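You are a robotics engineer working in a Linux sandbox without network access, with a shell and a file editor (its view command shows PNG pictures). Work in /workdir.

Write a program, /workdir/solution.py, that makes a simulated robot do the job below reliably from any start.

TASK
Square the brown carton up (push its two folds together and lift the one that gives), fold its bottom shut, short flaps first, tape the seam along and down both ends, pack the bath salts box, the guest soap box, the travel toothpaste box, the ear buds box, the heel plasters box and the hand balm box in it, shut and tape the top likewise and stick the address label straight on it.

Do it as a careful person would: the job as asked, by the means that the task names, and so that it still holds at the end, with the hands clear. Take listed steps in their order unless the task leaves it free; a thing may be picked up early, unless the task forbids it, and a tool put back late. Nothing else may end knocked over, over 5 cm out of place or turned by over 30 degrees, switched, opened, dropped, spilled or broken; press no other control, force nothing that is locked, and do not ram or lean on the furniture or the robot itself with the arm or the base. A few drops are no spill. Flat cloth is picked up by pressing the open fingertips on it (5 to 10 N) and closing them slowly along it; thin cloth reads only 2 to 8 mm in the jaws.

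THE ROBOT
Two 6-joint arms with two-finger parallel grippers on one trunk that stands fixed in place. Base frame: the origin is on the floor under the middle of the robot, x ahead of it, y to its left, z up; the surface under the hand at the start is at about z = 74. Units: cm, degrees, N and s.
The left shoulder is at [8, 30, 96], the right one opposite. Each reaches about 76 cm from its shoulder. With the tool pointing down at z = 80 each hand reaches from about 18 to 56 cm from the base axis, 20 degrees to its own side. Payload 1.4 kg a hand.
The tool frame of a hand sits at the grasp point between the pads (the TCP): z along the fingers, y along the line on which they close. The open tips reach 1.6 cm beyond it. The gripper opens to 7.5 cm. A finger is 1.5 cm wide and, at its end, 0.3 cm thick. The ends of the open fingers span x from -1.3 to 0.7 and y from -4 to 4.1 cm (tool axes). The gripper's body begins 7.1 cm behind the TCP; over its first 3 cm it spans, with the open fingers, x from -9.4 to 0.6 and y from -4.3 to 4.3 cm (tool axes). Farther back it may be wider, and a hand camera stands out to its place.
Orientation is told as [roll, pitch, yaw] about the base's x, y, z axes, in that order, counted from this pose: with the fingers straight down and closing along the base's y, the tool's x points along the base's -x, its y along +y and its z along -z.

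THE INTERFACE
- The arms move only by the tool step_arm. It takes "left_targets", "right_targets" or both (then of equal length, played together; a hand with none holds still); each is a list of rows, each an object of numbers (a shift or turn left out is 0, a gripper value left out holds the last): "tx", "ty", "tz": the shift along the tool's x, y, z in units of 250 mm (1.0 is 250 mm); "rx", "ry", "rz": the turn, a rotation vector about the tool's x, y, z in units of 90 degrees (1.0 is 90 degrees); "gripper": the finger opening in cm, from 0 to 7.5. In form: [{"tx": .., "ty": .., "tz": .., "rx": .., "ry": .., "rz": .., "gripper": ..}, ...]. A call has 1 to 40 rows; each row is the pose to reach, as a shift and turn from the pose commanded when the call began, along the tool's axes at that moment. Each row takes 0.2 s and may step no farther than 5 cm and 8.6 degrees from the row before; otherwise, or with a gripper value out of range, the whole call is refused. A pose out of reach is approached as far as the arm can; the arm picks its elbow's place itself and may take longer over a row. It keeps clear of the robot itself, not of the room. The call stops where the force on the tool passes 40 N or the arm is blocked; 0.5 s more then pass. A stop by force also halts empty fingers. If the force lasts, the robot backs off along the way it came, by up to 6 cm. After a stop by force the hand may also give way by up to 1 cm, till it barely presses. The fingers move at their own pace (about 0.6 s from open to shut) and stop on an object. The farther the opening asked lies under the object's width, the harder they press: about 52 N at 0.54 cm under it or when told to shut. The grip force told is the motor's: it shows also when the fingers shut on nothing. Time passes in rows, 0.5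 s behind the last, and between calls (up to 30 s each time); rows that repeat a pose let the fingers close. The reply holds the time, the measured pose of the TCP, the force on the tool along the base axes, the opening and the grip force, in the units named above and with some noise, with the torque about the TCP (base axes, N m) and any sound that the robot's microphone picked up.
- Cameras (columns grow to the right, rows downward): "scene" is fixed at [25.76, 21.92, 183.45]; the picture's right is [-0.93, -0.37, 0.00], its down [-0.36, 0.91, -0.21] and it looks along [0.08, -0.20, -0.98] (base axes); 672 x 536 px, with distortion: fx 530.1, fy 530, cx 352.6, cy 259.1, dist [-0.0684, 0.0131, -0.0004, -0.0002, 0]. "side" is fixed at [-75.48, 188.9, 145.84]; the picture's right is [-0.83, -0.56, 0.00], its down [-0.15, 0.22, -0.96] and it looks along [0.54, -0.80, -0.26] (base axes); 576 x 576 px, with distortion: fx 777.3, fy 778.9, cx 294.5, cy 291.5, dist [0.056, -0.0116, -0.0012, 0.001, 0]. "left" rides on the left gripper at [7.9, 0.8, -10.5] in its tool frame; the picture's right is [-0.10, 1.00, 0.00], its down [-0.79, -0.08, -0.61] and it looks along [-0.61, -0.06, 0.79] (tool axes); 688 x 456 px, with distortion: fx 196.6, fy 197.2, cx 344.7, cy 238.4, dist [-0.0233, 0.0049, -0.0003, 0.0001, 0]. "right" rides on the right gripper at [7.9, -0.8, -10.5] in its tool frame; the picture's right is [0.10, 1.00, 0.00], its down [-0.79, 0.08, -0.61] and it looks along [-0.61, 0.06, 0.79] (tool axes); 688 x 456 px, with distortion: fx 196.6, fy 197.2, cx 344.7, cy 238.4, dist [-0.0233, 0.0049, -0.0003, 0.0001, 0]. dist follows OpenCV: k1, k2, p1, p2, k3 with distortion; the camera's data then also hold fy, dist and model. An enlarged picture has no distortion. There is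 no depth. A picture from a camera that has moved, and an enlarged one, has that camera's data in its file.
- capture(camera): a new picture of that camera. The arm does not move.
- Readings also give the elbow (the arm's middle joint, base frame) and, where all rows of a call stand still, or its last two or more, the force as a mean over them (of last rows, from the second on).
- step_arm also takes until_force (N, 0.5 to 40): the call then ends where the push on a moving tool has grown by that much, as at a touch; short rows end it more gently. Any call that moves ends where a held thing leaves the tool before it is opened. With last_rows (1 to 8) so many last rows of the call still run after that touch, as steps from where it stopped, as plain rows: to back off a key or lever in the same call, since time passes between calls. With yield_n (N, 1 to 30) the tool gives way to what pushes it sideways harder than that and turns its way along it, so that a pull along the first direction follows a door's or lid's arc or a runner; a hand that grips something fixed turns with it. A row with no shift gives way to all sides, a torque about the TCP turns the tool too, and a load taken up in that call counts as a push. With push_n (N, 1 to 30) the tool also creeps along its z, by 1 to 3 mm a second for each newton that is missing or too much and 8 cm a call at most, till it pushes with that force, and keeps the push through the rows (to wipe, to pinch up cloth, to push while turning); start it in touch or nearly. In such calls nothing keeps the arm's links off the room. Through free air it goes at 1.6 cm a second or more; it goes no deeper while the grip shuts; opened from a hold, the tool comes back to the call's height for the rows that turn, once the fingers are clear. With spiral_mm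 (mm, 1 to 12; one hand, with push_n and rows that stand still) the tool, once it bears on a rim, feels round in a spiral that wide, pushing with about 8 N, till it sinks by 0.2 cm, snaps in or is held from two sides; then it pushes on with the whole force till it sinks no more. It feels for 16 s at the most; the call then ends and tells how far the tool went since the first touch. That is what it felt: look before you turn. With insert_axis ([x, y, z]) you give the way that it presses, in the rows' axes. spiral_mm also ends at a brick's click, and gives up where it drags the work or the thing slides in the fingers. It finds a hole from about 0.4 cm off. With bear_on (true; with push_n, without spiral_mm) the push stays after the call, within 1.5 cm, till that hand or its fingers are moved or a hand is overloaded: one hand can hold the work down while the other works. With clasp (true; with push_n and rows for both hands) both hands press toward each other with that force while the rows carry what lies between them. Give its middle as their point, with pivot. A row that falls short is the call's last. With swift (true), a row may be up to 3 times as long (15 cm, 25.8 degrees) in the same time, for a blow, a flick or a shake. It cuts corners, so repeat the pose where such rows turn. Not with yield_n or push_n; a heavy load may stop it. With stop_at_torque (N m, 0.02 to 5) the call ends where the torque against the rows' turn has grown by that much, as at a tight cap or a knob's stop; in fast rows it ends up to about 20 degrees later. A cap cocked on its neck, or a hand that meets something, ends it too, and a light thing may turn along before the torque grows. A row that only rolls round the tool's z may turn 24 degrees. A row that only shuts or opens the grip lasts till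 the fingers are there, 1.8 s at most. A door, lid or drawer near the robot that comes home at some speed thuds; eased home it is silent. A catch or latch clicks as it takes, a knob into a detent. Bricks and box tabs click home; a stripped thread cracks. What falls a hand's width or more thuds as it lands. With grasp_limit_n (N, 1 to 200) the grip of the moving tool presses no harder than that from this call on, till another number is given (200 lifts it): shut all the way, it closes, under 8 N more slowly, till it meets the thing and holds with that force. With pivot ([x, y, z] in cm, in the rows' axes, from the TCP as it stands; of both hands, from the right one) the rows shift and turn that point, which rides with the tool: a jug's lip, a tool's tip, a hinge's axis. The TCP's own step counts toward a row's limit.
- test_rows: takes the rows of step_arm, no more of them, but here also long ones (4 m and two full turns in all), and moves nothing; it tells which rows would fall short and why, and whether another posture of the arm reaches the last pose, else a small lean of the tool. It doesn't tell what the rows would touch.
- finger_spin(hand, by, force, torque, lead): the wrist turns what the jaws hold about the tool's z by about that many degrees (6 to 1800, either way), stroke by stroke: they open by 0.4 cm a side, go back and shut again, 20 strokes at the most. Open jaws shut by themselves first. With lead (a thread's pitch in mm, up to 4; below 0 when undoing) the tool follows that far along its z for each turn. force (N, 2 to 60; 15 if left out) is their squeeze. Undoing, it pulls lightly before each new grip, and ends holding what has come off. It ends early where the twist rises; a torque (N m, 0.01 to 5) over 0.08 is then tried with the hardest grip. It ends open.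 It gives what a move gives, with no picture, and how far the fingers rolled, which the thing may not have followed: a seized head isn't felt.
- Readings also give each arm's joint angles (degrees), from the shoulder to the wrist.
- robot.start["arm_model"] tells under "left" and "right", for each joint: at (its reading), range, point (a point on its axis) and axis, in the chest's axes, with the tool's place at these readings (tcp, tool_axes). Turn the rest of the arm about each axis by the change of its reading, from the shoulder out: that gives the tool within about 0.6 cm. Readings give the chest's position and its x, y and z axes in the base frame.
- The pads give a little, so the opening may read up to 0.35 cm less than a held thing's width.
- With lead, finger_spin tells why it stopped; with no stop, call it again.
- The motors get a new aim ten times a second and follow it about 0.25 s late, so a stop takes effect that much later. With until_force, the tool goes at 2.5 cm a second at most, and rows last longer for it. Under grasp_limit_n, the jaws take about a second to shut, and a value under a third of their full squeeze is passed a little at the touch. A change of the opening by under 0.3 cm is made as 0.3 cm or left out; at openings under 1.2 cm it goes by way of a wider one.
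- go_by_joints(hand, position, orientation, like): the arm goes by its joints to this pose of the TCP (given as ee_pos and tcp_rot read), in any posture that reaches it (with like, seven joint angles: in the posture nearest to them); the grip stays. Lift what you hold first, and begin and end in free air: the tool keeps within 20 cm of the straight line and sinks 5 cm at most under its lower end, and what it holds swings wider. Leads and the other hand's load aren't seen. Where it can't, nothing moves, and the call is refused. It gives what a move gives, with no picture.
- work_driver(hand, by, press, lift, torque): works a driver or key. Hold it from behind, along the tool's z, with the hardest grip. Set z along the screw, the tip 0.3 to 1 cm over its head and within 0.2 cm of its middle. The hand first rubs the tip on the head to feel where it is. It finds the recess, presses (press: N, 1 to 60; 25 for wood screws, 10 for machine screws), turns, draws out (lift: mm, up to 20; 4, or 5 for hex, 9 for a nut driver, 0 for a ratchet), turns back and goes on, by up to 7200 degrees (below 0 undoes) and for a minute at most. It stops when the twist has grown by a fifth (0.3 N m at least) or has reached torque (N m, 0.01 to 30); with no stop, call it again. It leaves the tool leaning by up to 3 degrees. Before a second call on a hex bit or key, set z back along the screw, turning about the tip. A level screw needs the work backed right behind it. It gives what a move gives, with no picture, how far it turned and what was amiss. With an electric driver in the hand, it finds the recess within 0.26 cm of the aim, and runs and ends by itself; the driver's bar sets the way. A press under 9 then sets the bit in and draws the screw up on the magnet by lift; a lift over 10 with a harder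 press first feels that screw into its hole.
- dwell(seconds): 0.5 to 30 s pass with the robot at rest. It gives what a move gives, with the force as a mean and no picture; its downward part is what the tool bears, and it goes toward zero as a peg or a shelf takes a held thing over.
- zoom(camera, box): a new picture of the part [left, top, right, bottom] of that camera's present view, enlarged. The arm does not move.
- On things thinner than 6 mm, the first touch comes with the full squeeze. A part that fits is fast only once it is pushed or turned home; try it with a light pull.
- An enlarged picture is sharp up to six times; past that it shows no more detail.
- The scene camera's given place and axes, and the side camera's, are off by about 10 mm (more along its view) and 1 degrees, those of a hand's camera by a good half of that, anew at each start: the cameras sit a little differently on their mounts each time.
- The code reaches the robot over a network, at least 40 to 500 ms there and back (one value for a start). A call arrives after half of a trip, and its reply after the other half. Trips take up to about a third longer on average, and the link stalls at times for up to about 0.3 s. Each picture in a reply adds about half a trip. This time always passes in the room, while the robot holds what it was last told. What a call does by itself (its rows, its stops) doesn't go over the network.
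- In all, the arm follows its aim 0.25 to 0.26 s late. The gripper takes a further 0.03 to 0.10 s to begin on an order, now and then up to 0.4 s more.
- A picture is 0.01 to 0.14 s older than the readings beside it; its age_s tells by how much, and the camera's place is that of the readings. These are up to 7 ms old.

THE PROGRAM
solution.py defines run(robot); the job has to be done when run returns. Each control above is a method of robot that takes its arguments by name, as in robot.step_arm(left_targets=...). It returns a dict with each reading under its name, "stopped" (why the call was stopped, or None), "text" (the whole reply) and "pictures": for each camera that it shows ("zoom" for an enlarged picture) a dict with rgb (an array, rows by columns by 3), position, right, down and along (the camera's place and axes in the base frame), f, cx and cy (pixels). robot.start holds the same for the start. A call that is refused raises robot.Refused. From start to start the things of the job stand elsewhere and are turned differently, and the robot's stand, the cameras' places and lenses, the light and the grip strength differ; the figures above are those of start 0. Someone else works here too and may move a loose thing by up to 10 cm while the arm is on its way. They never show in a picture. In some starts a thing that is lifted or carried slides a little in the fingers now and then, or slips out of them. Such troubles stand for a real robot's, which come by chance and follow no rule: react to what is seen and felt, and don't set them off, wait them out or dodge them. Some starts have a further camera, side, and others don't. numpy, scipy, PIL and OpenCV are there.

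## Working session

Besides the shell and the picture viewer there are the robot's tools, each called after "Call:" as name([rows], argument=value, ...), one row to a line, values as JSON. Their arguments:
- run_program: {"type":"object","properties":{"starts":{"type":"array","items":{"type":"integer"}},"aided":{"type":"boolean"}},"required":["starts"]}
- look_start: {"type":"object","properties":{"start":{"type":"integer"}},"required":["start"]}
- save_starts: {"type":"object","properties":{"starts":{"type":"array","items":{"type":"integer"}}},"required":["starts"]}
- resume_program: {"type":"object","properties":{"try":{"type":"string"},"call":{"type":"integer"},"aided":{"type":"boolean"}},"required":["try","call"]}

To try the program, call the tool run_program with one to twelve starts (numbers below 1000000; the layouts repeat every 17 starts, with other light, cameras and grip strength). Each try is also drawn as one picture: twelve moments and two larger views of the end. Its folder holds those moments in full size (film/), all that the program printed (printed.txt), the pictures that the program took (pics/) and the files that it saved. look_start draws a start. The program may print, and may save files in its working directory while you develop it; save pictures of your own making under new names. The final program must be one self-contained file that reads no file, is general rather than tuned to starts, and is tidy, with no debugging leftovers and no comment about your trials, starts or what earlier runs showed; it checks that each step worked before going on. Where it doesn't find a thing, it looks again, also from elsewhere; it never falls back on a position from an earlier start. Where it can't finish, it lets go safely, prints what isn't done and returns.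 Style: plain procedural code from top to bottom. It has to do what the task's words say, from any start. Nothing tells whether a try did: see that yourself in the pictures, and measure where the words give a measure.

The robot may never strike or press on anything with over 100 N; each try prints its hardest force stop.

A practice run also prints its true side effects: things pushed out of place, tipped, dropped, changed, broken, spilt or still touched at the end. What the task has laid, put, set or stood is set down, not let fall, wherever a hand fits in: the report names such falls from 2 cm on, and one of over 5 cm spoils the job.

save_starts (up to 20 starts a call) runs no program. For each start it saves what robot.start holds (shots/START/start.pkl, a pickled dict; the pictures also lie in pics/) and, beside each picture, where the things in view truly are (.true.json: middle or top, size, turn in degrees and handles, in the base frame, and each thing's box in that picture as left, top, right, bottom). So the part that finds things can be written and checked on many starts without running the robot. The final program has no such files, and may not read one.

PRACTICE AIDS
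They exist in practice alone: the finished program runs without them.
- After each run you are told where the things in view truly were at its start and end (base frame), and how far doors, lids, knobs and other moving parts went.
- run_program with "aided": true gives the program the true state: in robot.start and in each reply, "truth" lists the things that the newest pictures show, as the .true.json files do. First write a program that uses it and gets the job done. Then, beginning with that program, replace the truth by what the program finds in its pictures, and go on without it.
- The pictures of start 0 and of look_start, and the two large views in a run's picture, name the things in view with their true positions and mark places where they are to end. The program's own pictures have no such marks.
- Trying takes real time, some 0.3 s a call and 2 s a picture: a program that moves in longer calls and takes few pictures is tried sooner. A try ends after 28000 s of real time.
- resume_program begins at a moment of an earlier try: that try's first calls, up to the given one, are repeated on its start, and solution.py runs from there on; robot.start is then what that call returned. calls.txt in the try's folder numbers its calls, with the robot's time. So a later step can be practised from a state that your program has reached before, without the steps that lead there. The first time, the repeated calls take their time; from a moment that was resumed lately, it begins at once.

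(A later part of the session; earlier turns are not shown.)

```bash
cd /workdir; awk '/checkpoint 12/,0' runs/132_start137/log.txt | cut -c1-300 | head -100
```

```text
DONE pack the travel toothpaste box cpu 5 == checkpoint 12 at call 580 t=1583.3
582 SEEN guest 0.1,-0.2,0 moved 0.2
582 shift guest soap box left [4.4 1.5] (hd -36 lean 30 q [21. 23. 49.]) (hd -0 lean 30 q [  7. -18. -35.]) [40.   7.  75.5]
586 seen from left 78.7 [ 0.4 -0.1 -0.1] 0.3
587 at box [ 0.   0.  -0.1] (hd -36 lean 30 q [22. 23. 49.]) 64.5 [0.2 0.6 2.7] guest 0.1,-0.2,0
588 gap 5.2 5.2 [0.1 0.1 0.1]
597 SEEN guest -0.0,-0.3,-0 moved 1.1
597 pack guest soap box 1.0 0.1 [-1.1  0.   1.3] (hd -0 lean 36 q [17. 28. 53.]) (hd -74 lean 36 q [44. 35. 91.])
600 seen from right 78.7 [ 0.3  0.1 -0. ] 0.2
601 at box [ 0.   0.  -0.1] (hd -0 lean 36 q [18. 28. 53.]) 60.2 [0.7 0.6 2.2] guest -0.0,-0.3,-0
602 gap 5.2 5.2 [0.2 0.3 0.3]
606 in hand fit [66.7 68.7 68.9 73.3]
606 INHAND guest soap box prior [ 0.   0.  -0.2] seen [ 0.2 -0.5  0.1] turned 0.6
607 in: guest [-0.3  1.2  1.8] -1 3 hand off [0.9 0.7 0.3]
  [call 608 text: right hand out of reach, approached as far as the arm can: row 1 (row 1: the arm can't take that pose from this posture; short by 0.0 cm and 3.0 degrees)]
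608 in: guest [-0.3  1.2 -0. ] -1 0
615 TRACK true [ 42.6 -14.9  79.2] hd -63 up [0. 0. 1.] th 87 ft=1 rb=90 rt=-2 | prior (0.2,-0.4,-0.0) hd -2.8 sh 0  | seen (-0.1,-0.2,-0.0) hd 0.1 sh -0  0.9
615 in: heel  [-0.3  0.4 -0. ] -4 0 | trave [ 0.1  2.8 -0. ] -1 0 | guest [ 0.1  0.8 -0. ] -5 0
616 inside guest soap box 84.5 225.0
DONE pack the guest soap box cpu 5 == checkpoint 13 at call 616 t=1678.7
619 faces bath salts box [5.5 6.5 4.6 3.7 8.1 4.7] [8.8 5.2 4. ]
619 SEEN bath  0.4,1.2,-7 moved 1.3
619 shift bath salts box left [4.4 1.5] (hd 89 lean 30 q [ 22. -28. -62.]) (hd -40 lean 30 q [1. 3. 5.]) [40.  7. 76.]
622 seen from left 80.4 [-0.2 -1.1 -0.4] 7.4
623 at box [ 0.   0.  -0.1] (hd 96 lean 30 q [ 27. -30. -72.]) 46.2 [ 1.1 -0.3  2.8] bath  0.4,1.2,-7
624 gap 5.1 5.2 [0.  0.  0.1]
634 SEEN bath  0.0,-0.2,-0 moved 1.1
634 pack bath salts box 1.0 0.3 [-0.8  0.   2.2] (hd -40 lean 12 q [ 60.  10. -81.]) (hd 61 lean 22 q [ 19. -17.  79.])
638 seen from right 64.7 [-0.2  0.4 -0.5] 0.2
639 at box [ 0.1  0.1 -0.1] (hd -40 lean 12 q [ 59.  10. -80.]) 28.7 [0.3 0.1 1. ] bath  0.0,-0.2,-0
640 gap 5.1 5.2 [0.  0.1 0.2]
645 in hand fit [73.7 63.4 78.8 58.1]
645 INHAND bath salts box prior [ 0.4 -0.5 -0.7] seen [ 0.3 -0.3 -0.5] turned 2.7
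646 in: bath  [-1.6 -1.   3.4] 0 17 hand off [-1.1  0.5  1.2]
647 in: bath  [-1.6 -0.7  2.6] 0 5
653 TRACK true [ 42.6 -14.9  79.2] hd -63 up [0. 0. 1.] th 87 ft=1 rb=90 rt=-2 | prior (-0.1,-0.2,-0.0) hd 0.1 sh -0  | seen (-0.0,-0.2,-0.0) hd 0.1 sh 0  0.9
653 in: heel  [-0.4  0.3 -0. ] -4 0 | trave [ 0.1  2.8 -0. ] -2 0 | guest [-0.   0.7 -0. ] -5 0 | bath  [-1.1  1.7  0.5] 5 90
654 inside bath salts box 34.0 225.0
DONE pack the bath salts box cpu 5 == checkpoint 14 at call 654 t=1776.6
656 SEEN hand  -0.0,-0.2,0 moved 0.0
656 shift hand balm box right [4.4 1.5] (hd -5 lean 24 q [38. -1. -0.]) (hd 40 lean 24 q [28.  3. 13.]) [40. 11. 76.]
659 seen from right 77.8 [ 0.4  0.3 -0.2] 1.0
660 at box [-0.1 -0.  -0.3] (hd -6 lean 24 q [38. -1.  1.]) 26.3 [0.3 0.3 1.6] hand  -0.0,-0.2,0
661 gap 4.7 4.8 [ 0.1 -0.   0.1]
671 SEEN hand  0.0,-0.2,-0 moved 0.9
671 pack hand balm box 1.0 1.5 [-0.  -0.2  2.2] (hd 0 lean 0 q [64. -2. 98.]) (hd 0 lean 0 q [46. -1. -2.])
674 seen from right 78.3 [ 0.4  0.1 -0.2] 0.3
675 at box [-0.   0.  -0.2] (hd 0 lean 0 q [65. -2. 97.]) 20.6 [0.3 0.9 1.4] hand  0.0,-0.2,-0
676 gap 5.5 5.6 [-0.   0.2  0.4]
680 in hand fit [72.2 84.8 72.2 85.2]
680 INHAND hand balm box prior [ 0.4 -0.1 -0.5] seen [ 0.4 -0.2 -0.1] turned 2.1
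681 in: hand  [-0.3 -0.2  1.2] 0 1 hand off [-0.  -0.  -0.1]
682 in: hand  [-0.5 -0.4 -0.2] 0 12
689 TRACK true [ 42.6 -14.9  79.2] hd -63 up [ 0. -0.  1.] th 87 ft=1 rb=90 rt=-2 | prior (0.0,-0.2,-0.0) hd 0.0 sh 0  | seen (-0.0,-0.2,-0.0) hd 0.0 sh 0  0.88
689 in: heel  [-0.4  0.4 -0. ] -4 0 | trave [ 0.2  2.8 -0. ] -2 0 | guest [-0.   0.8 -0. ] -5 0 | bath  [-1.1  1.7  0.5] 5 90 | hand  [-0.4 -0.3 -0.2] 0 13
690 inside hand balm box 59.1 225.0
DONE pack the hand balm box cpu 6 == checkpoint 15 at call 690 t=1870.3
693 SEEN ear b -0.0,-0.3,-0 moved 0.0
693 pack ear buds box 1.0 0.3 [-2.4  0.   1.9] (hd -7 lean 24 q [10. -1.  1.]) (hd 27 lean 24 q [19. -3. -2.])
696 seen from right 79.6 [ 0.4  0.2 -0.2] 0.2
697 at box [ 0.1 -0.  -0.1] (hd -7 lean 24 q [10. -1.  1.]) 66.9 [-2.9  0.9  3.3] ear b -0.0,-0.3,-0
698 gap 4.7 4.8 [0. 0. 0.]
702 in hand fit [75.  66.5 74.6 72.1]
702 INHAND ear buds box prior [ 0.3 -0.1 -0. ] seen [-0.  -0.2  0.2] turned 1.4
703 in: ear b [-0.2 -0.5  1.2] -1 1 hand off [-0.2 -0.1 -0.1]
704 in: ear b [-0.2 -1.1  0.5] 0 26
711 TRACK true [ 42.6 -14.9  79.2] hd -63 up [ 0. -0.  1.] th 87 ft=1 rb=90 rt=-2 | prior (-0.0,-0.2,-0.0) hd 0.0 sh 0  | seen (-0.0,-0.2,-0.0) hd -0.0 sh -0  0.89
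711 in: heel  [-0.4  0.4 -0. ] -4 0 | trave [ 0.2  2.8 -0. ] -2 0 | guest [-0.   0.8 -0. ] -5 0 | bath  [-1.1  1.7  0.5] 5 90 | hand  [-0.4 -0.3 -0.2] 0 14 | ear b [-0.2 -1.1  0.5] 0 26
712 inside ear buds box 62.0 225.0
DONE pack the ear buds box cpu 3 == checkpoint 16 at call 712 t=1919.8
712 break short 1.8 (hd 27 lean 36 q [ 73. -36. -83.]) (hd 13 lean 31 q [ 61. -28. -82.]) (hd 27 lean 18 q [ 45.  -7. -16.]) (hd 50 lean 20 q [ 35. -13. -10.])
719 TRACK true [ 42.6 -14.9  79.2] hd -63 up [ 0. -0.  1.] th 87 ft=1 lt=9 rt=-2 | prior (-0.0,-0.2,0.0) hd -0.0 sh -0  | seen (0.0,-0.1,0.0) hd -0.1 sh 0  0.85
730 left th=87.4 lt=98 [49.7, -11.2, 79.2] -65.0 90
731 backing 2.7 (hd -62 lean 72 q [-67.  26. -54.])
744 right th=87.4 lt=50 rt=92 [49.6, -11.4, 79.2] -66.0 90
751 TRACK true [ 42.7 -14.8  79.2] hd -66 up [-0.  0.  1.] th 87 rb=90 rt=47 | prior (-0.1,-0.1,-0.0) hd 2.3 sh 0  | seen (-0.0,-0.2,-0.0) hd -0.1 sh 0  0.92
751 overbend 0.6 (hd -55 lean 24 q [46.  4. 11.]) (hd -51 lean 12 q [54.  1. 10.]) (hd 80 lean 36 q [ 57. -36. -45.]) (hd 55 lean 24 q [ 23. -18. -48.])
758 held th=87.4 lb=90 lt=120 rb=90 rt=144 [49.6, -11.4, 79.2] -66.0 90
766 TRACK true [ 42.7 -14.8  79.2] hd -66 up [-0.  0.  1.] th 87 rb=90 rt=87 | prior (-0.0,-0.2,-0.0) hd -0.1 sh 0  | seen (-0.0,-0.2,-0.0) hd -0.2 sh 0  0.92
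766 overbend 0.6 (hd -55 lean 24 q [46.  4. 11.]) (hd -51 lean 12 q [54.  1. 10.]) (hd 80 lean 36 q [ 57. -36. -45.]) (hd 55 lean 24 q [ 23. -18. -48.])
773 held th=87.4 lb=90 lt=120 rb=90 rt=144 [49.6, -11.4, 79.2] -66.0 90
781 TRACK true [ 42.7 -14.8  79.2] hd -66 up [-0.  0.  1.] th 87 rb=90 rt=87 | prior (-0.0,-0.2,-0.0) hd -0.2 sh 0  | seen (-0.0,-0.2,-0.0) hd -0.2 sh 0  0.92
DONE fold the short top flaps cpu 9 == checkpoint 17 at call 781 t=2160.6
781 first_good 1 1.7
781 slide left 9.1 (hd -66 lean 54 q [-0.  8.  4.]) (hd -26 lean 54 q [  9. -20. -17.])
787 TRACK true [ 42.7 -14.8  79.2] hd -66 up [0. 0. 1.] th 87 bb=90 lt=72 rt=87 | prior (0.0,-0.2,-0.0) hd -0.3 sh 0  | seen (0.0,-0.2,-0.0) hd -0.5 sh 0  0.85
790 carried th=87.4 bb=90 bt=1 lt=72 rt=87 [52.5, -1.1, 79.2] -28.0 90
797 TRACK true [49.2 -8.1 79.2] hd -28 up [ 0. -0.  1.] th 87 bb=90 bt=1 lt=72 rt=87 | prior (0.8,1.1,-0.0) hd 2.0 sh 0  | seen (0.1,-0.2,-0.0) hd -0.1 sh 0  0.95
797 break long 2.3 (hd -28 lean 42 q [20. -5. -6.]) (hd -28 lean 42 q [ 15. -10. -13.]) (hd 62 lean 16 q [ 56. -13.  44.]) (hd 62 lean 16 q [ 49. -12.  49.]) (hd 62 lean 60 q [-18. -48. -37.])
804 TRACK true [49.2 -8.1 79.2] hd -28 up [ 0. -0.  1.] th 87 bt=1 lt=72 rt=87 | prior (0.1,-0.2,0.0) hd -0.1 sh 0  | seen (0.1,-0.1,0.0) hd 0.2 sh 0  0.94
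  [call 822 step_arm: stopped in row 3 (right hand): the force on the tool passed its limit  F [0.2, 1.2, -0.4] [0.3, -0.9, -1.0]]
822 TROUBLE Trouble('a move was stopped') @ fold_long_flaps:2913 > break_long_flaps:1725 > fork_flap:1617 > push_flap:1582 > move:321 > play:347  th=87.5 bb=90 bt=5 ft=1 lt=73 rt=87 [52.7, -1.1, 79.2] -28.0 90
Trouble: a move was stopped
834 TRACK true [49.3 -8.  79.2] hd -28 up [0. 0. 1.] th 88 bb=90 bt=6 lt=73 rt=87 | prior (0.1,-0.2,-0.0) hd 0.7 sh 0 bt-6 lt-3 | seen (0.1,-0.2,-0.0) hd -0.1 sh 0 bt-6 lt-3 0.83
835 first_good 1 1.7
835 break long 2.3 (hd -29 lean 42 q [20. -4. -6.]) (hd -29 lean 42 q [ 15. -10. -12.]) (hd 61 lean 16 q [ 56. -13.  44.]) (hd 61 lean 16 q [ 49. -12.  50.]) (hd 61 lean 60 q [-19. -48. -36.])
842 TRACK true [49.3 -8.  79.2] hd -28 up [0. 0. 1.] th 88 bt=6 fb=90 ft=1 lt=73 rt=87 | prior (0.1,-0.2,-0.0) hd -0.1 sh 0 bt-6 lt-3 | seen (0.1,-0.2,-0.0) hd 0.2 sh 0 bt-6 lt-3 0.82
864 back th=87.6 bt=8 fb=90 ft=1 lt=72 rt=87 [53.7, 0.5, 79.2] -27.0 90
893 TRACK true [ 45.8 -10.7  79.2] hd -21 up [ 0. -0.  1.] th 90 bb=90 bt=-37 lt=72 rt=87 | prior (3.5,2.5,-0.0) hd -6.9 sh -3 bt+90 | seen (0.1,-0.3,-0.0) hd 0.0 sh 0 bt+130 0.9
893 TROUBLE Trouble('the long flaps stand too far open') @ fold_long_flaps:2915 > require:190  th=90.5 bb=90 bt=-37 lt=72 rt=87 [48.7, -3.5, 79.2] -21.0 90
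```

```bash
cd /workdir; for s in 137 134 205 214 150; do echo "== $s"; awk '/checkpoint 11/,/checkpoint 12/' runs/132_start$s/log.txt | grep -v "SEEN\|seen from\|at box\|shift" | cut -c1-200; done
```

```text
== 137
DONE pack the heel plasters box cpu 7 == checkpoint 11 at call 541 t=1476.5
550 gap 3.3 3.4 [0.1 0.1 0.1]
560 pack travel toothpaste box 1.0 0.0 [-0.3  0.   1.2] (hd -0 lean 36 q [17. 27. 52.]) (hd 124 lean 36 q [ 47. -37. -95.])
565 gap 3.3 3.4 [ 0.1 -0.   0.1]
569 in hand fit [77.8 84.5 77.8 84.6]
569 INHAND travel toothpaste box prior [ 0.2 -0.3 -0. ] seen [ 0.1 -0.2  0. ] turned 0.4
570 in: trave [-0.1  2.7  1.9] 0 1 hand off [2.3 0.9 1. ]
571 in: trave [-0.   2.8  0.1] -1 1
578 TRACK true [ 42.8 -15.   79.2] hd -66 up [0. 0. 1.] th 87 rb=90 | prior (0.2,0.1,-0.0) hd 2.2 sh 0  | seen (-0.0,-0.2,-0.0) hd 0.2 sh 0  0.91
578 in: heel  [-0.4  0.  -0. ] -1 0 | trave [ 0.1  2.8 -0. ] -1 0
579 inside travel toothpaste box 6.6 150.0
DONE pack the travel toothpaste box cpu 5 == checkpoint 12 at call 580 t=1583.3
== 134
DONE pack the heel plasters box cpu 4 == checkpoint 11 at call 526 t=1266.5
534 gap 3.3 3.4 [ 0.1  0.  -0. ]
544 pack travel toothpaste box 1.0 0.0 [-0.3  0.   1.2] (hd 0 lean 36 q [18. 29. 49.]) (hd 124 lean 36 q [ 47. -35. -96.])
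549 gap 3.3 3.4 [ 0.1 -0.   0.2]
553 in hand fit [77.3 88.5 77.3 88.5]
553 INHAND travel toothpaste box prior [ 0.1 -0.1 -0. ] seen [-0.1  0.2 -0.1] turned 1.0
554 in: trave [-0.   2.4  2. ] 0 1 hand off [2.3 0.9 1.1]
555 in: trave [ 0.   2.5 -0. ] 0 0
562 TRACK true [ 43.2 -14.9  79.2] hd -64 up [0. 0. 1.] th 87 ft=1 rb=90 | prior (0.1,0.0,-0.0) hd -0.0 sh -0  | seen (0.0,0.0,-0.0) hd -0.1 sh -0  0.88
562 in: heel  [-0.1  0.1 -0. ] 0 0 | trave [ 0.   2.5 -0. ] 0 0
563 inside travel toothpaste box 14.6 75.0
DONE pack the travel toothpaste box cpu 4 == checkpoint 12 at call 564 t=1359.1
== 205
DONE pack the heel plasters box cpu 9 == checkpoint 11 at call 559 t=1299.5
568 gap 3.3 3.4 [0.1 0.2 0. ]
578 pack travel toothpaste box 1.0 0.0 [-0.3  0.   1.2] (hd -1 lean 36 q [19. 28. 51.]) (hd 124 lean 36 q [ 47. -37. -95.])
583 gap 3.3 3.4 [0.1 0.1 0.2]
587 in hand fit [81.1 85.2 81.1 85.2]
587 INHAND travel toothpaste box prior [ 0.3 -0.4 -0.1] seen [-0.1 -0.  -0.1] turned 0.4
588 in: trave [-0.4  3.   1.8] 0 2 hand off [2.5 1.1 0.9]
589 in: trave [-0.4  2.9  0.2] 0 1
596 TRACK true [ 43.3 -14.5  79.2] hd -65 up [-0.  0.  1.] th 87 rb=90 | prior (-0.1,-0.3,-0.0) hd 0.5 sh 0  | seen (-0.1,-0.2,-0.0) hd 0.1 sh 0  0.79
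596 in: heel  [-0.2  0.3 -0. ] -0 0 | trave [-0.4  2.6 -0. ] 4 0
597 inside travel toothpaste box 9.4 105.0
598 in carton? [-43.4  43.5   0.7]
600 faces travel toothpaste box [4.4 3.3 2.3 3.4 4.7 6. ] [11.5  3.4  2.8]
DONE pack the travel toothpaste box cpu 5 == checkpoint 12 at call 600 t=1389.6
== 214
DONE pack the heel plasters box cpu 5 == checkpoint 11 at call 529 t=1271.8
531 faces travel toothpaste box [0.  0.  0.8 0.  3.3 1. ] [11.5  3.4  2.8]
542 gap 3.3 3.4 [0.2 0.1 0.2]
551 faces travel toothpaste box [3.1 3.8 6.8 2.1 7.6 2.8] [11.5  3.4  2.8]
551 pack travel toothpaste box 1.0 -0.1 [ 0.8 -0.   1.4] (hd 0 lean 24 q [36. 17. 51.]) (hd 129 lean 25 q [ 52. -24. -90.])
556 gap 3.3 3.4 [0.  0.2 0.2]
560 in hand fit [72.2 81.2 73.  81.1]
560 INHAND travel toothpaste box prior [ 0.1 -0.5 -0.2] seen [ 0.1 -0.3  0.1] turned 2.0
561 in: trave [-0.1 -0.2  1. ] 1 7 hand off [-0.1 -0.1  0.1]
562 in: trave [-0.2 -0.4 -0. ] 1 0
569 TRACK true [ 43.3 -14.4  79.2] hd -65 up [-0. -0.  1.] th 87 rb=90 | prior (0.1,-0.5,-0.0) hd 0.1 sh 0  | seen (0.0,-0.2,-0.0) hd -0.4 sh -0  0.8
569 in: heel  [-0.3  0.1 -0. ] -0 0 | trave [ 0.  -0.4 -0. ] -0 0
570 inside travel toothpaste box 35.6 195.0
DONE pack the travel toothpaste box cpu 5 == checkpoint 12 at call 570 t=1361.1
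== 150
DONE pack the heel plasters box cpu 7 == checkpoint 11 at call 587 t=1332.8
595 gap 3.3 3.4 [ 0.2 -0.2  0.1]
604 pack travel toothpaste box 1.0 -0.0 [-0.3  0.   1.2] (hd 21 lean 36 q [ 5. 18. 29.]) (hd 124 lean 36 q [ 49. -36. -94.])
610 gap 3.3 3.4 [0.1 0.1 0.1]
614 in hand fit [77.8 87.6 77.8 87.6]
614 INHAND travel toothpaste box prior [ 0.3 -0.5 -0. ] seen [ 0.1 -0.2  0. ] turned 1.0
616 in: trave [-0.3  0.1  0.7] -0 6 hand off [ 0.  -0.1 -0. ]
617 in: trave [-0.3  0.1 -0. ] -0 0
624 TRACK true [ 43.4 -14.4  79.2] hd -64 up [-0.  0.  1.] th 87 ft=-1 rb=90 | prior (-0.1,-0.3,-0.0) hd 0.3 sh 0  | seen (0.1,-0.2,-0.0) hd 0.1 sh 0  0.92
624 in: heel  [-0.3  0.2 -0. ] 0 0 | trave [-0.2 -0.2 -0. ] 0 0
625 inside travel toothpaste box 47.7 150.0
DONE pack the travel toothpaste box cpu 5 == checkpoint 12 at call 625 t=1415.4
```

```bash
cd /workdir; grep -h -B1 "inside ear buds" runs/12[0-9]_*/log.txt runs/132_*/log.txt 2>/dev/null | grep "in:" | cut -c1-220; ls runs | grep -c .; ls runs/12*/log.txt | wc -l
```

```text
782 in: heel  [-0.1  0.3 -0. ] 1 0 | trave [ 0.  -0.4 -0. ] 1 0 | guest [-0.3 -0.4 -0. ] 1 0 | bath  [-0.2 -0.6 -0.1] 1 3 | hand  [-0.1 -0.1  0.1] 1 2 | ear b [-0.1 -0.4 -0.1] -0 3
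857 in: heel  [-0.1  0.8 -0. ] 1 0 | trave [ 0.   0.2 -0. ] 1 0 | guest [ 0.1  0.9 -0. ] -7 0 | bath  [-0.7  0.3 -0.1] 1 3 | hand  [-0.3 -0.5  0.1] -0 4 | ear b [ 0.1 -0.5 -0.2] -0 3
680 in: heel  [-0.1  0.2 -0. ] 1 0 | trave [ 0.6  0.7 -0. ] -8 0 | guest [-0.2 -0.1 -0. ] 0 0 | bath  [-0.4 -0.1 -0.1] 2 3 | hand  [-0.3 -0.   0.1] 0 2 | ear b [-0.3 -0.4 -0.1] -2 3
745 in: heel  [-0.4  0.7 -0. ] 5 0 | trave [ 0.3 -0.2 -0. ] 2 0 | guest [-0.1  0.3 -0. ] -4 0 | bath  [-0.8 -0.5 -0.1] -3 3 | hand  [-0.2 -0.5  0.1] 0 4 | ear b [-0.1 -0.1 -0.2] 0 3
687 in: heel  [-0.5  0.4 -0. ] -2 0 | trave [-0.4 -0.5 -0. ] 1 0 | guest [-0.1  0.3 -0. ] -5 0 | bath  [-0.9 -0.8 -0.1] -1 3 | hand  [-0.4 -0.6  0.1] -0 4 | ear b [-0.  -0.5 -0.2] 1 3
691 in: heel  [-0.2  0.2 -0. ] -3 0 | trave [ 0.5 -0.2 -0. ] -1 0 | guest [ 0.1  0.  -0. ] -7 0 | bath  [-0.4 -0.5 -0.1] -5 3 | hand  [-0.2 -0.6  0.1] 0 7 | ear b [-0.  -0.3 -0.1] -2 3
695 in: heel  [-0.3  0.1 -0. ] -1 0 | trave [ 0.1 -0.3 -0. ] -2 0 | guest [ 0. -0. -0.] -6 0 | bath  [-0.5 -0.3 -0.1] -5 3 | hand  [-0.3 -0.1  0.1] 0 2 | ear b [-0.3 -0.3 -0.1] 2 3
698 in: heel  [-0.5  1.2 -0. ] 0 0 | trave [-0.1  0.2  0.1] 1 5 | guest [ 0.   0.9 -0. ] -4 0 | bath  [-0.8 -0.4 -0.1] -4 3 | hand  [-0.2 -0.4 -0.2] 0 11 | ear b [-0.2 -0.  -0.1] 1 3
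761 in: heel  [-0.2  0.6 -0. ] -1 0 | trave [-0.   0.4 -0. ] -0 0 | guest [ 0.2  1.  -0. ] -5 0 | bath  [-0.4 -0.5 -0.1] -5 3 | hand  [ 0.  -0.5 -0. ] 1 7 | ear b [-0.1 -0.3 -0.1] -0 3
708 in: heel  [-0.3  1.1 -0. ] 5 0 | trave [ 0.5 -0.2 -0. ] -29 2 | guest [-0.6  0.2 -0. ] -1 0 | bath  [-0.1  0.4  1.3] -4 16 | hand  [0.1 0.2 0.1] -4 2 | ear b [-0.1 -0.3  1.6] 5 16
684 in: heel  [-0.1 -0.4 -0. ] 1 0 | trave [ 0.4 -0.2 -0. ] -3 0 | guest [-0.3 -0.6 -0. ] -2 0 | bath  [-0.2 -0.1 -0.1] 2 3 | hand  [-0.3 -0.3  0.1] -0 2 | ear b [ 0.1 -0.8 -0.1] -1 3
730 in: heel  [-0.2  0.6 -0. ] -2 0 | trave [ 0.1 -0.5  0.1] -0 5 | guest [ 0.1  0.5 -0. ] -5 0 | bath  [-0.6 -0.3 -0.1] -2 3 | hand  [-0.2 -0.7 -0.2] 1 5 | ear b [ 1.  -0.2 -0.2] -1 177
799 in: heel  [-0.3  0.8 -0. ] -0 0 | trave [-0.1 -0.2 -0. ] 1 0 | guest [ 0.1  1.  -0. ] -5 0 | bath  [-0.7 -0.  -0.1] -3 3 | hand  [-0.3 -0.5  0.1] 1 5 | ear b [ 0.1 -0.7 -0.2] -2 3
660 in: heel  [ 0.1  0.2 -0. ] 0 0 | trave [0.6 0.3 0.1] -5 5 | guest [ 0.3  0.  -0. ] -5 0 | bath  [-0.2 -0.5 -0.1] -5 3 | hand  [ 0.1 -0.4 -0.2] -3 5 | ear b [ 3.3 -2.4  1.2] 2 154
687 in: heel  [ 0.3  0.  -0. ] -0 0 | trave [ 0.4 -0.3  0.1] -7 5 | guest [ 0.5 -0.2 -0. ] -4 0 | bath  [-0.3 -0.8 -0.1] -0 3 | hand  [ 0.2 -0.7 -0.2] -1 5 | ear b [ 0.2 -0.5 -0.1] -0 3
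722 in: heel  [-0.1  0.8 -0. ] -2 0 | trave [ 0.1 -0.2 -0. ] 1 0 | guest [ 0.1  0.6 -0. ] -5 0 | bath  [-0.5 -0.4 -0.1] -4 3 | hand  [-0.1 -0.4  0.1] -0 10 | ear b [ 0.  -0.3 -0.2] -1 3
685 in: heel  [ 0.   0.9 -0. ] -2 0 | trave [ 0.4 -0.3 -0. ] 1 0 | guest [ 0.4  0.9 -0. ] -8 0 | bath  [-0.3 -0.4 -0.1] -4 3 | hand  [ 0.2 -0.6 -0. ] 0 9 | ear b [ 0.2 -0.3 -0.1] 0 3
705 in: heel  [-0.   0.4 -0. ] -0 0 | trave [ 0.1 -0.1 -0. ] -2 0 | guest [ 0.   0.3 -0. ] -3 0 | bath  [-0.7 -0.3 -0.1] -1 3 | hand  [-0.1 -0.7  0.1] -0 7 | ear b [ 0.1 -0.5 -0.2] 1 3
695 in: heel  [-0.2  0.4 -0. ] -1 0 | trave [-0.   0.1  0.1] -0 5 | guest [ 0.1  0.2 -0. ] -4 0 | bath  [-0.6 -0.5 -0.1] -1 3 | hand  [-0.2 -0.1 -0.2] -1 5 | ear b [-0.2 -0.4 -0.1] 1 3
717 in: heel  [-0.3  0.6 -0. ] -2 0 | trave [-0.  -0.3 -0. ] 0 1 | guest [-0.  1. -0.] -6 0 | bath  [-0.6 -0.2 -0.1] -6 3 | hand  [-0.2 -0.4  0.1] -1 10 | ear b [-0.  -0.6 -0.2] 0 3
662 in: heel  [-0.2  0.3 -0. ] -1 0 | trave [-0.3  0.3 -0. ] -4 0 | guest [-0.7 -0.1 -0. ] 1 0 | bath  [-0.5 -0.2 -0.1] 4 3 | hand  [-0.3 -0.4  0.1] 0 2 | ear b [-0.3 -0.5 -0.1] 0 3
677 in: heel  [ 0.   0.2 -0. ] -1 0 | trave [ 0.3 -0.1 -0. ] -1 0 | guest [ 0.2 -0.3 -0. ] -5 0 | bath  [-0.4 -0.7 -0.1] -2 3 | hand  [ 0.6 -0.7  0.1] 0 3 | ear b [ 0.5  0.  -0.2] -6 3
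718 in: heel  [-0.2  0.3 -0. ] -2 0 | trave [ 0.2 -0.2 -0. ] -0 0 | guest [ 0.1 -0.2 -0. ] -7 0 | bath  [-0.4 -0.4 -0.1] -3 3 | hand  [-0.1 -0.7  0.1] -0 9 | ear b [ 0.  -1.2 -0.1] -3 3
693 in: heel  [-0.2  0.3 -0. ] -1 0 | trave [-0.3  0.6 -0. ] -5 0 | guest [-0.4 -0.2 -0. ] 0 0 | bath  [-0.7 -0.4 -0.1] 6 3 | hand  [-0.3 -0.2  0.1] 0 2 | ear b [-0.1 -0.4 -0.1] -2 3
863 in: heel  [-0.1  0.3 -0. ] 1 0 | trave [-0.1 -0.1 -0. ] -0 0 | guest [-0.1 -0.4 -0. ] 1 0 | bath  [-0.2 -0.6 -0.1] 2 3 | hand  [-0.  -0.3  0.1] -0 2 | ear b [-0.  -1.2 -0.1] -3 3
687 in: heel  [-0.2  0.2 -0. ] -1 0 | trave [-0.1  1.2  0.4] -28 92 | guest [ 0.   0.4 -0. ] 1 0 | bath  [-0.5  0.4 -0.1] 3 3 | hand  [ 0.  -0.1  0.4] 1 5 | ear b [-0.2 -0.7 -0.1] -3 3
769 in: heel  [-0.3  0.7 -0. ] 0 0 | trave [-0.4  0.  -0. ] 2 0 | guest [-0.6 -0.  -0. ] 0 0 | bath  [-0.3 -0.  -0.1] 1 3 | hand  [-0.3 -0.1  0.1] 0 2 | ear b [-0.2 -0.6 -0.1] -3 3
752 in: heel  [-0.   0.5 -0. ] 0 0 | trave [-0.1  0.4 -0. ] -5 0 | guest [-0.4 -0.1 -0. ] 0 0 | bath  [-0.2 -0.3 -0.1] 2 3 | hand  [-0.  -0.2  0.1] 0 2 | ear b [-0.2 -0.7 -0.1] -3 3
656 in: heel  [ 0.2  0.2 -0. ] 1 0 | trave [0.5 1.6 0.4] -37 93 | guest [ 0.3  0.5 -0. ] -0 0 | bath  [ 0.   0.6 -0.1] 2 3 | hand  [ 0.6 -0.2  0.4] -3 4 | ear b [ 0.4 -0.6 -0.2] -1 3
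737 in: heel  [-0.2  0.3 -0. ] -2 0 | trave [ 0.8  2.1 -0. ] 1 0 | guest [-0.2  0.5 -0. ] 1 0 | bath  [-0.4  0.3 -0.1] 0 3 | hand  [-0.3 -0.5 -0.1] -1 11 | ear b [-0.2 -0.6 -0.1] -4 3
735 in: heel  [ 0.3  0.1 -0. ] 2 0 | trave [1.1 1.4 0.4] -16 90 | guest [ 0.6  0.4 -0. ] -1 0 | bath  [ 0.   1.  -0.1] 3 3 | hand  [ 0.4 -0.5  0.3] -0 14 | ear b [ 0.3 -1.2 -0.2] -0 9
746 in: heel  [-0.1  0.3 -0. ] 0 0 | trave [-0.2  0.2 -0. ] -7 0 | guest [ 0. -0. -0.] -7 0 | bath  [-0.7 -0.7 -0.1] 0 3 | hand  [ 0.2 -0.8  0.1] 0 3 | ear b [ 0.1 -1.1 -0.2] 1 3
691 in: heel  [-0.2  0.5 -0. ] 1 0 | trave [-0.5  0.1 -0. ] 4 0 | guest [-1.2 -0.3 -0. ] -3 0 | bath  [-0.4 -0.4 -0.1] 1 3 | hand  [-0.7 -0.1  0.1] 0 2 | ear b [-0.4 -0.6 -0.1] -2 3
679 in: heel  [-0. -0. -0.] -1 0 | trave [0.8 3.  0.3] -5 90 | guest [ 0.2  0.4 -0. ] -2 0 | bath  [-0.1  0.6 -0.1] -1 3 | hand  [-0.1 -0.6 -3.1] 1 0 | ear b [ 0.1 -1.4 -0.1] -5 3
672 in: heel  [-0.3  0.3 -0. ] -1 0 | trave [-0.1 -0.2 -0. ] 1 0 | guest [-0. -0. -0.] -5 0 | bath  [-0.7 -0.4 -0.1] -3 3 | hand  [-0.4 -0.5  0.1] 0 4 | ear b [-0.1 -0.7 -0.2] -2 3
711 in: heel  [-0.4  0.4 -0. ] -4 0 | trave [ 0.2  2.8 -0. ] -2 0 | guest [-0.   0.8 -0. ] -5 0 | bath  [-1.1  1.7  0.5] 5 90 | hand  [-0.4 -0.3 -0.2] 0 14 | ear b [-0.2 -1.1  0.5] 0 26
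778 in: heel  [-0.4  0.6 -0. ] 0 0 | trave [-0.1 -0.2  0.1] 1 5 | guest [ 0.   0.7 -0. ] -3 0 | bath  [-0.8 -0.7 -0.1] -2 3 | hand  [-0.1 -0.4 -0.2] 3 5 | ear b [-0.2 -0.8 -0.1] -4 3
680 in: heel  [ 0.2  0.  -0. ] -1 0 | trave [ 0.2  0.  -0. ] -2 0 | guest [ 0.6 -0.3 -0. ] -5 0 | bath  [-0.  -0.7 -0.1] -1 3 | hand  [ 0.3 -0.8  0.1] -0 6 | ear b [ 0.3 -1.  -0.1] -2 3
670 in: heel  [-0.   0.3 -0. ] -2 0 | trave [-0.1  0.1 -0. ] -6 0 | guest [ 0.2  0.2 -0. ] -5 0 | bath  [-0.5 -0.5 -0.1] -2 3 | hand  [-0.  -0.6  0.1] -2 9 | ear b [-0.1 -0.8 -0.1] -5 3
740 in: heel  [-0.3  0.3 -0. ] -1 0 | trave [-0.2 -0.3 -0. ] 0 0 | guest [-0.3 -0.3 -0. ] -6 0 | bath  [-0.8 -0.5 -0.1] -4 3 | hand  [-0.5 -0.   0.1] 0 2 | ear b [-0.4 -0.7 -0.1] -5 3
715 in: heel  [-0.1  0.4 -0. ] 1 0 | trave [-0.2  0.1 -0. ] 2 0 | guest [-0.4  0.1 -0. ] 1 0 | bath  [-0.3 -0.3 -0.1] 1 3 | hand  [-0.4 -0.6  0.1] -0 8 | ear b [-0.3 -0.6 -0.1] -0 3
764 in: heel  [ 0.2  0.1 -0. ] 2 0 | trave [ 0.6 -0.2  0.1] 2 4 | guest [ 0.2 -0.5 -0. ] -5 0 | bath  [-0.4 -0.6 -0.1] -2 3 | hand  [ 0.  -0.5 -0.2] 0 6 | ear b [ 0.  -1.  -0.1] -3 3
721 in: heel  [-0.2  0.2 -0. ] -1 0 | trave [ 0.1 -0.3  0.1] 0 4 | guest [ 0.1  0.1 -0. ] -4 0 | bath  [-0.6 -0.7 -0.1] -2 3 | hand  [-0.2 -0.1 -0.2] 0 4 | ear b [-0.2 -0.6 -0.1] -2 3
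289
55
```

```bash
cd /workdir; sed -n 1,135p src/shapes.py; cat tools/lib.py; grep -n "JOINT_STIFFNESS\|JOINT_LOW\|JOINT_LAG" src/kin.py; ls runs/132_start137/pics | sed -n '1,3p;$p'; ls runs/132_start137/pics | wc -l; sed -n 568,573p runs/132_start137/calls.txt | cut -c1-200
```

```text
# ---------------------------------------------------------------- shapes and clearance

# Balls (x, y, z, radius) in the tool frame that cover a finger, y from its inner face, and the rest of the hand.
FINGER = np.array([
    (0.25, 0.15, 1.3, 0.3), (-0.6, 0.15, 1.3, 0.3), (0.2, 0.3, 0.2, 0.4), (-0.7, 0.3, 0.2, 0.4), (-1.6, 0.3, 0.2, 0.4),
    (0.1, 0.5, -1.2, 0.5), (-1.3, 0.5, -1.2, 0.5), (-2.7, 0.5, -1.2, 0.5), (-0.1, 0.8, -2.7, 0.75),
    (-2.0, 0.8, -2.7, 0.75), (-3.8, 0.8, -2.7, 0.75), (-0.3, 1.2, -4.3, 1.0), (-2.6, 1.2, -4.3, 1.0),
    (-4.9, 1.2, -4.3, 1.0), (-0.4, 1.7, -6.2, 1.1), (-2.5, 1.7, -6.2, 1.1), (-4.6, 1.7, -6.2, 1.1),
    (-6.6, 1.7, -6.0, 1.1), (-8.6, 1.7, -6.5, 1.1)])
PALM = np.array(
    [(x, y, -8.3, 1.3) for x in (-8.3, -5.7, -3.1, -0.5) for y in (-3.3, -1.1, 1.1, 3.3)]
    + [(-4.4, 0, -11.5, 3.0), (-4.4, 0, -14.5, 3.0), (-8.2, 0, -10.4, 1.8), (-4.4, 0, -17.0, 3.6)]
    + [(x, 0, -12.6, 0.8) for x in (-0.5, 1.0, 2.5, 4.0, 5.5, 7.0)] + [(8.5, 0, -12.1, 2.0)])
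TIP = vec(-0.2, 0, 1.6)


def moved(balls, pose):
    centres = pose[0][..., None, :] + balls[:, :3] @ transposed(pose[1])
    return np.concatenate([centres, np.broadcast_to(balls[:, 3:], centres.shape[:-1] + (1,))], -1)


def hand_balls(opening, behind=9.0):
    """Balls of the hand in its own frame, with only those of the fingers that lie behind a given z."""
    finger = FINGER[FINGER[:, 2] < behind] + (0, opening / 2, 0, 0)
    return np.vstack([finger, finger * (1, -1, 1, 1), PALM])


def arm_balls(hand, q):
    (shoulder, elbow, bend, wrist, centre, _), _ = arm_chain(hand, q)
    motor = centre + 6.5 * turn(Z, q[..., 0]) @ turn(Y, q[..., 1:4].sum(-1) - 180) @ X
    links = ((0.8 * shoulder + 0.2 * elbow, elbow, 4, 4.5), (elbow, bend, 1, 6.0), (elbow, elbow, 1, 7.5),
             (bend, wrist, 5, 4.2), (wrist, centre, 2, 3.9), (wrist, motor, 2, 3.1), (centre, motor, 2, 3.1))
    centres = np.stack([a + (b - a) * (k + 1) / n for a, b, n, _ in links for k in range(n)], -2)
    radii = np.array([[r] for _, _, n, r in links for _ in range(n)])
    return np.concatenate([centres, np.broadcast_to(radii, centres.shape[:-1] + (1,))], -1)


def body_balls(hand, pose, local):
    """Balls of the whole arm, from those that ride with its tool."""
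    return np.concatenate([moved(local, pose), arm_balls(hand, joints_at(hand, pose))], -2)


def block(centre, half, R=np.eye(3)):
    return np.asarray(centre, float), R, np.asarray(half, float)


def blocks_at(pose, blocks):
    return [(*compose(pose, one), one[2]) for one in blocks]


def clearance(balls, blocks):
    """The least distance between some balls and some blocks."""
    least = np.full(balls.shape[:-2], 99.0)
    points = balls[..., :3].reshape(-1, 3)
    low, high = points.min(0, initial=999), points.max(0, initial=-999)
    for centre, R, half in blocks:
        if (abs(centre - (low + high) / 2) < abs(R) @ half + (high - low) / 2 + 9).all():
            x, y, z = abs(R.T @ (points - centre).T) - half[:, None]
            outside = np.sqrt(np.maximum(x, 0) ** 2 + np.maximum(y, 0) ** 2 + np.maximum(z, 0) ** 2)
            distance = outside + np.minimum(np.maximum(x, np.maximum(y, z)), 0)
            least = np.minimum(least, (distance.reshape(balls.shape[:-1]) - balls[..., 3]).min(-1))
    return least


def apart(a, b):
    """The least distance between some balls and one set of others."""
    least, p = np.full(a.shape[:-2], 99.0), a[..., :3]
    for some in np.array_split(b, 1 + len(b) * a.size // 8000000):
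        squares = (p * p).sum(-1)[..., None] + (some[:, :3] ** 2).sum(-1) - 2 * p @ some[:, :3].T
        least = np.minimum(least, (np.sqrt(np.maximum(squares, 0)) - a[..., 3:] - some[:, 3]).min((-1, -2), initial=99))
    return least


TABLE_TOP = block((70, 0, TABLE - 5), (55, 90, 5))
STAND = block((0, 0, 86.3), (18.5, 42.5, 3.2))
MAST = block((-2.5, 0, 125), (4, 4, 40))

# The carton's frame: x to its right wall, y to its front wall, z to its top. Its shear is 90 when square.
WALL = 0.35
LONG, WIDE, HIGH = 11.35, 7.85, 5.05
FLAP = 7.55
SHORT_FACES, LONG_FACES = ("left", "right"), ("back", "front")
ENDS = {"top": 1.0, "bottom": -1.0}


def wall_frame(face, shear=90.0):
    """A wall's middle and its outward normal in the carton's frame."""
    c, s = cos_sin(shear)
    sign = 1.0 if face in ("right", "front") else -1.0
    inner, out = ((LONG - WALL) * X, np.array([s, c, 0])) if face in SHORT_FACES else ((WIDE - WALL) * np.array([-c, s, 0]), Y)
    return sign * (inner + WALL / 2 * out), sign * out


def flap_frame(face, end, angle, shear=90.0):
    """A flap's pose in the carton's frame: x along its hinge, y to its free edge, z out of its outer face."""
    middle, out = wall_frame(face, shear)
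    up = ENDS[end] * Z
    c, s = cos_sin(vec(angle))
    edge, normal = c * up - s * out, c * out + s * up
    return middle + up * (HIGH - WALL * (face in SHORT_FACES)), axes_of(np.cross(edge, normal), edge, normal)


def flap_block(face, end, angle, shear=90.0):
    hinge, axes = flap_frame(face, end, angle, shear)
    return block(hinge + axes[:, 1] * FLAP / 2, (7.2 if face in SHORT_FACES else 10.7, FLAP / 2, WALL / 2), axes)


def carton_parts(flaps, shear=90.0):
    """Blocks of the walls and of each flap; flaps maps (face, end) to an angle from the wall's line."""
    parts = {"walls": []}
    for face in SHORT_FACES + LONG_FACES:
        middle, out = wall_frame(face, shear)
        half = (WIDE - WALL, HIGH - WALL, WALL / 2) if face in SHORT_FACES else (LONG - WALL, HIGH, WALL / 2)
        parts["walls"].append(block(middle, half, axes_of(np.cross(Z, out), Z, out)))
        for end in ENDS:
            parts[face, end] = [flap_block(face, end, flaps.get((face, end), 0.0), shear)]
    return parts


CARTON_PARTS = tuple(carton_parts({}))


def note_carton(pose, shear=None):
    S.pose["carton"], S.shear = pose[:2], shear or S.shear
    for name, blocks in carton_parts(S.flaps, S.shear).items():
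        S.blocks[name] = blocks_at(pose, blocks)


def carton_state():
    return S.pose["carton"], S.shear, dict(S.flaps)


def suppose(state):
import os
os.chdir('/workdir')
_src=''.join(open(f'src/{p}.py').read() for p in open('src/ORDER').read().split())+open('src/dev.py').read()
exec(compile(_src,'lib','exec'))
S.flaw={h:np.zeros(18) for h in HANDS}; S.goal,S.load,S.carried,S.pose,S.blocks,S.flaps,S.held,S.grip=({} for _ in range(8))

def sheet(ims,cols,h=400,out='/workdir/tmp/a.png'):
    from PIL import Image
    ims=[np.clip(i,0,255).astype(np.uint8) for i in ims]
    ims=[cv2.resize(i,(int(i.shape[1]*h/i.shape[0]),h),interpolation=cv2.INTER_AREA) for i in ims]
    w=max(i.shape[1] for i in ims); ims=[np.pad(i,((0,0),(0,w-i.shape[1]),(0,0))) for i in ims]
    ims+=[ims[0]*0]*(-len(ims)%cols)
    Image.fromarray(np.vstack([np.hstack(ims[k:k+cols]) for k in range(0,len(ims),cols)])).save(out)
21:JOINT_LOW = np.array([-140.0, -88.0, 22.0, -88.0, -88.0, -118.0])
23:JOINT_STIFFNESS = np.array([80.0, 80.0, 80.0, 11.0, 11.0, 11.0])
24:JOINT_LAG = np.array([0.24, 0.55, 0.55, 0.5, 0.45, 0.4])
000_left.json
000_left.png
000_right.json
999_zoom.png
802
568 1554.2 s zoom
569 1554.9 s zoom
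570 1564.2 s step_arm
571 1566.0 s step_arm
572 1570.9 s step_arm
573 1572.0 s step_arm
```

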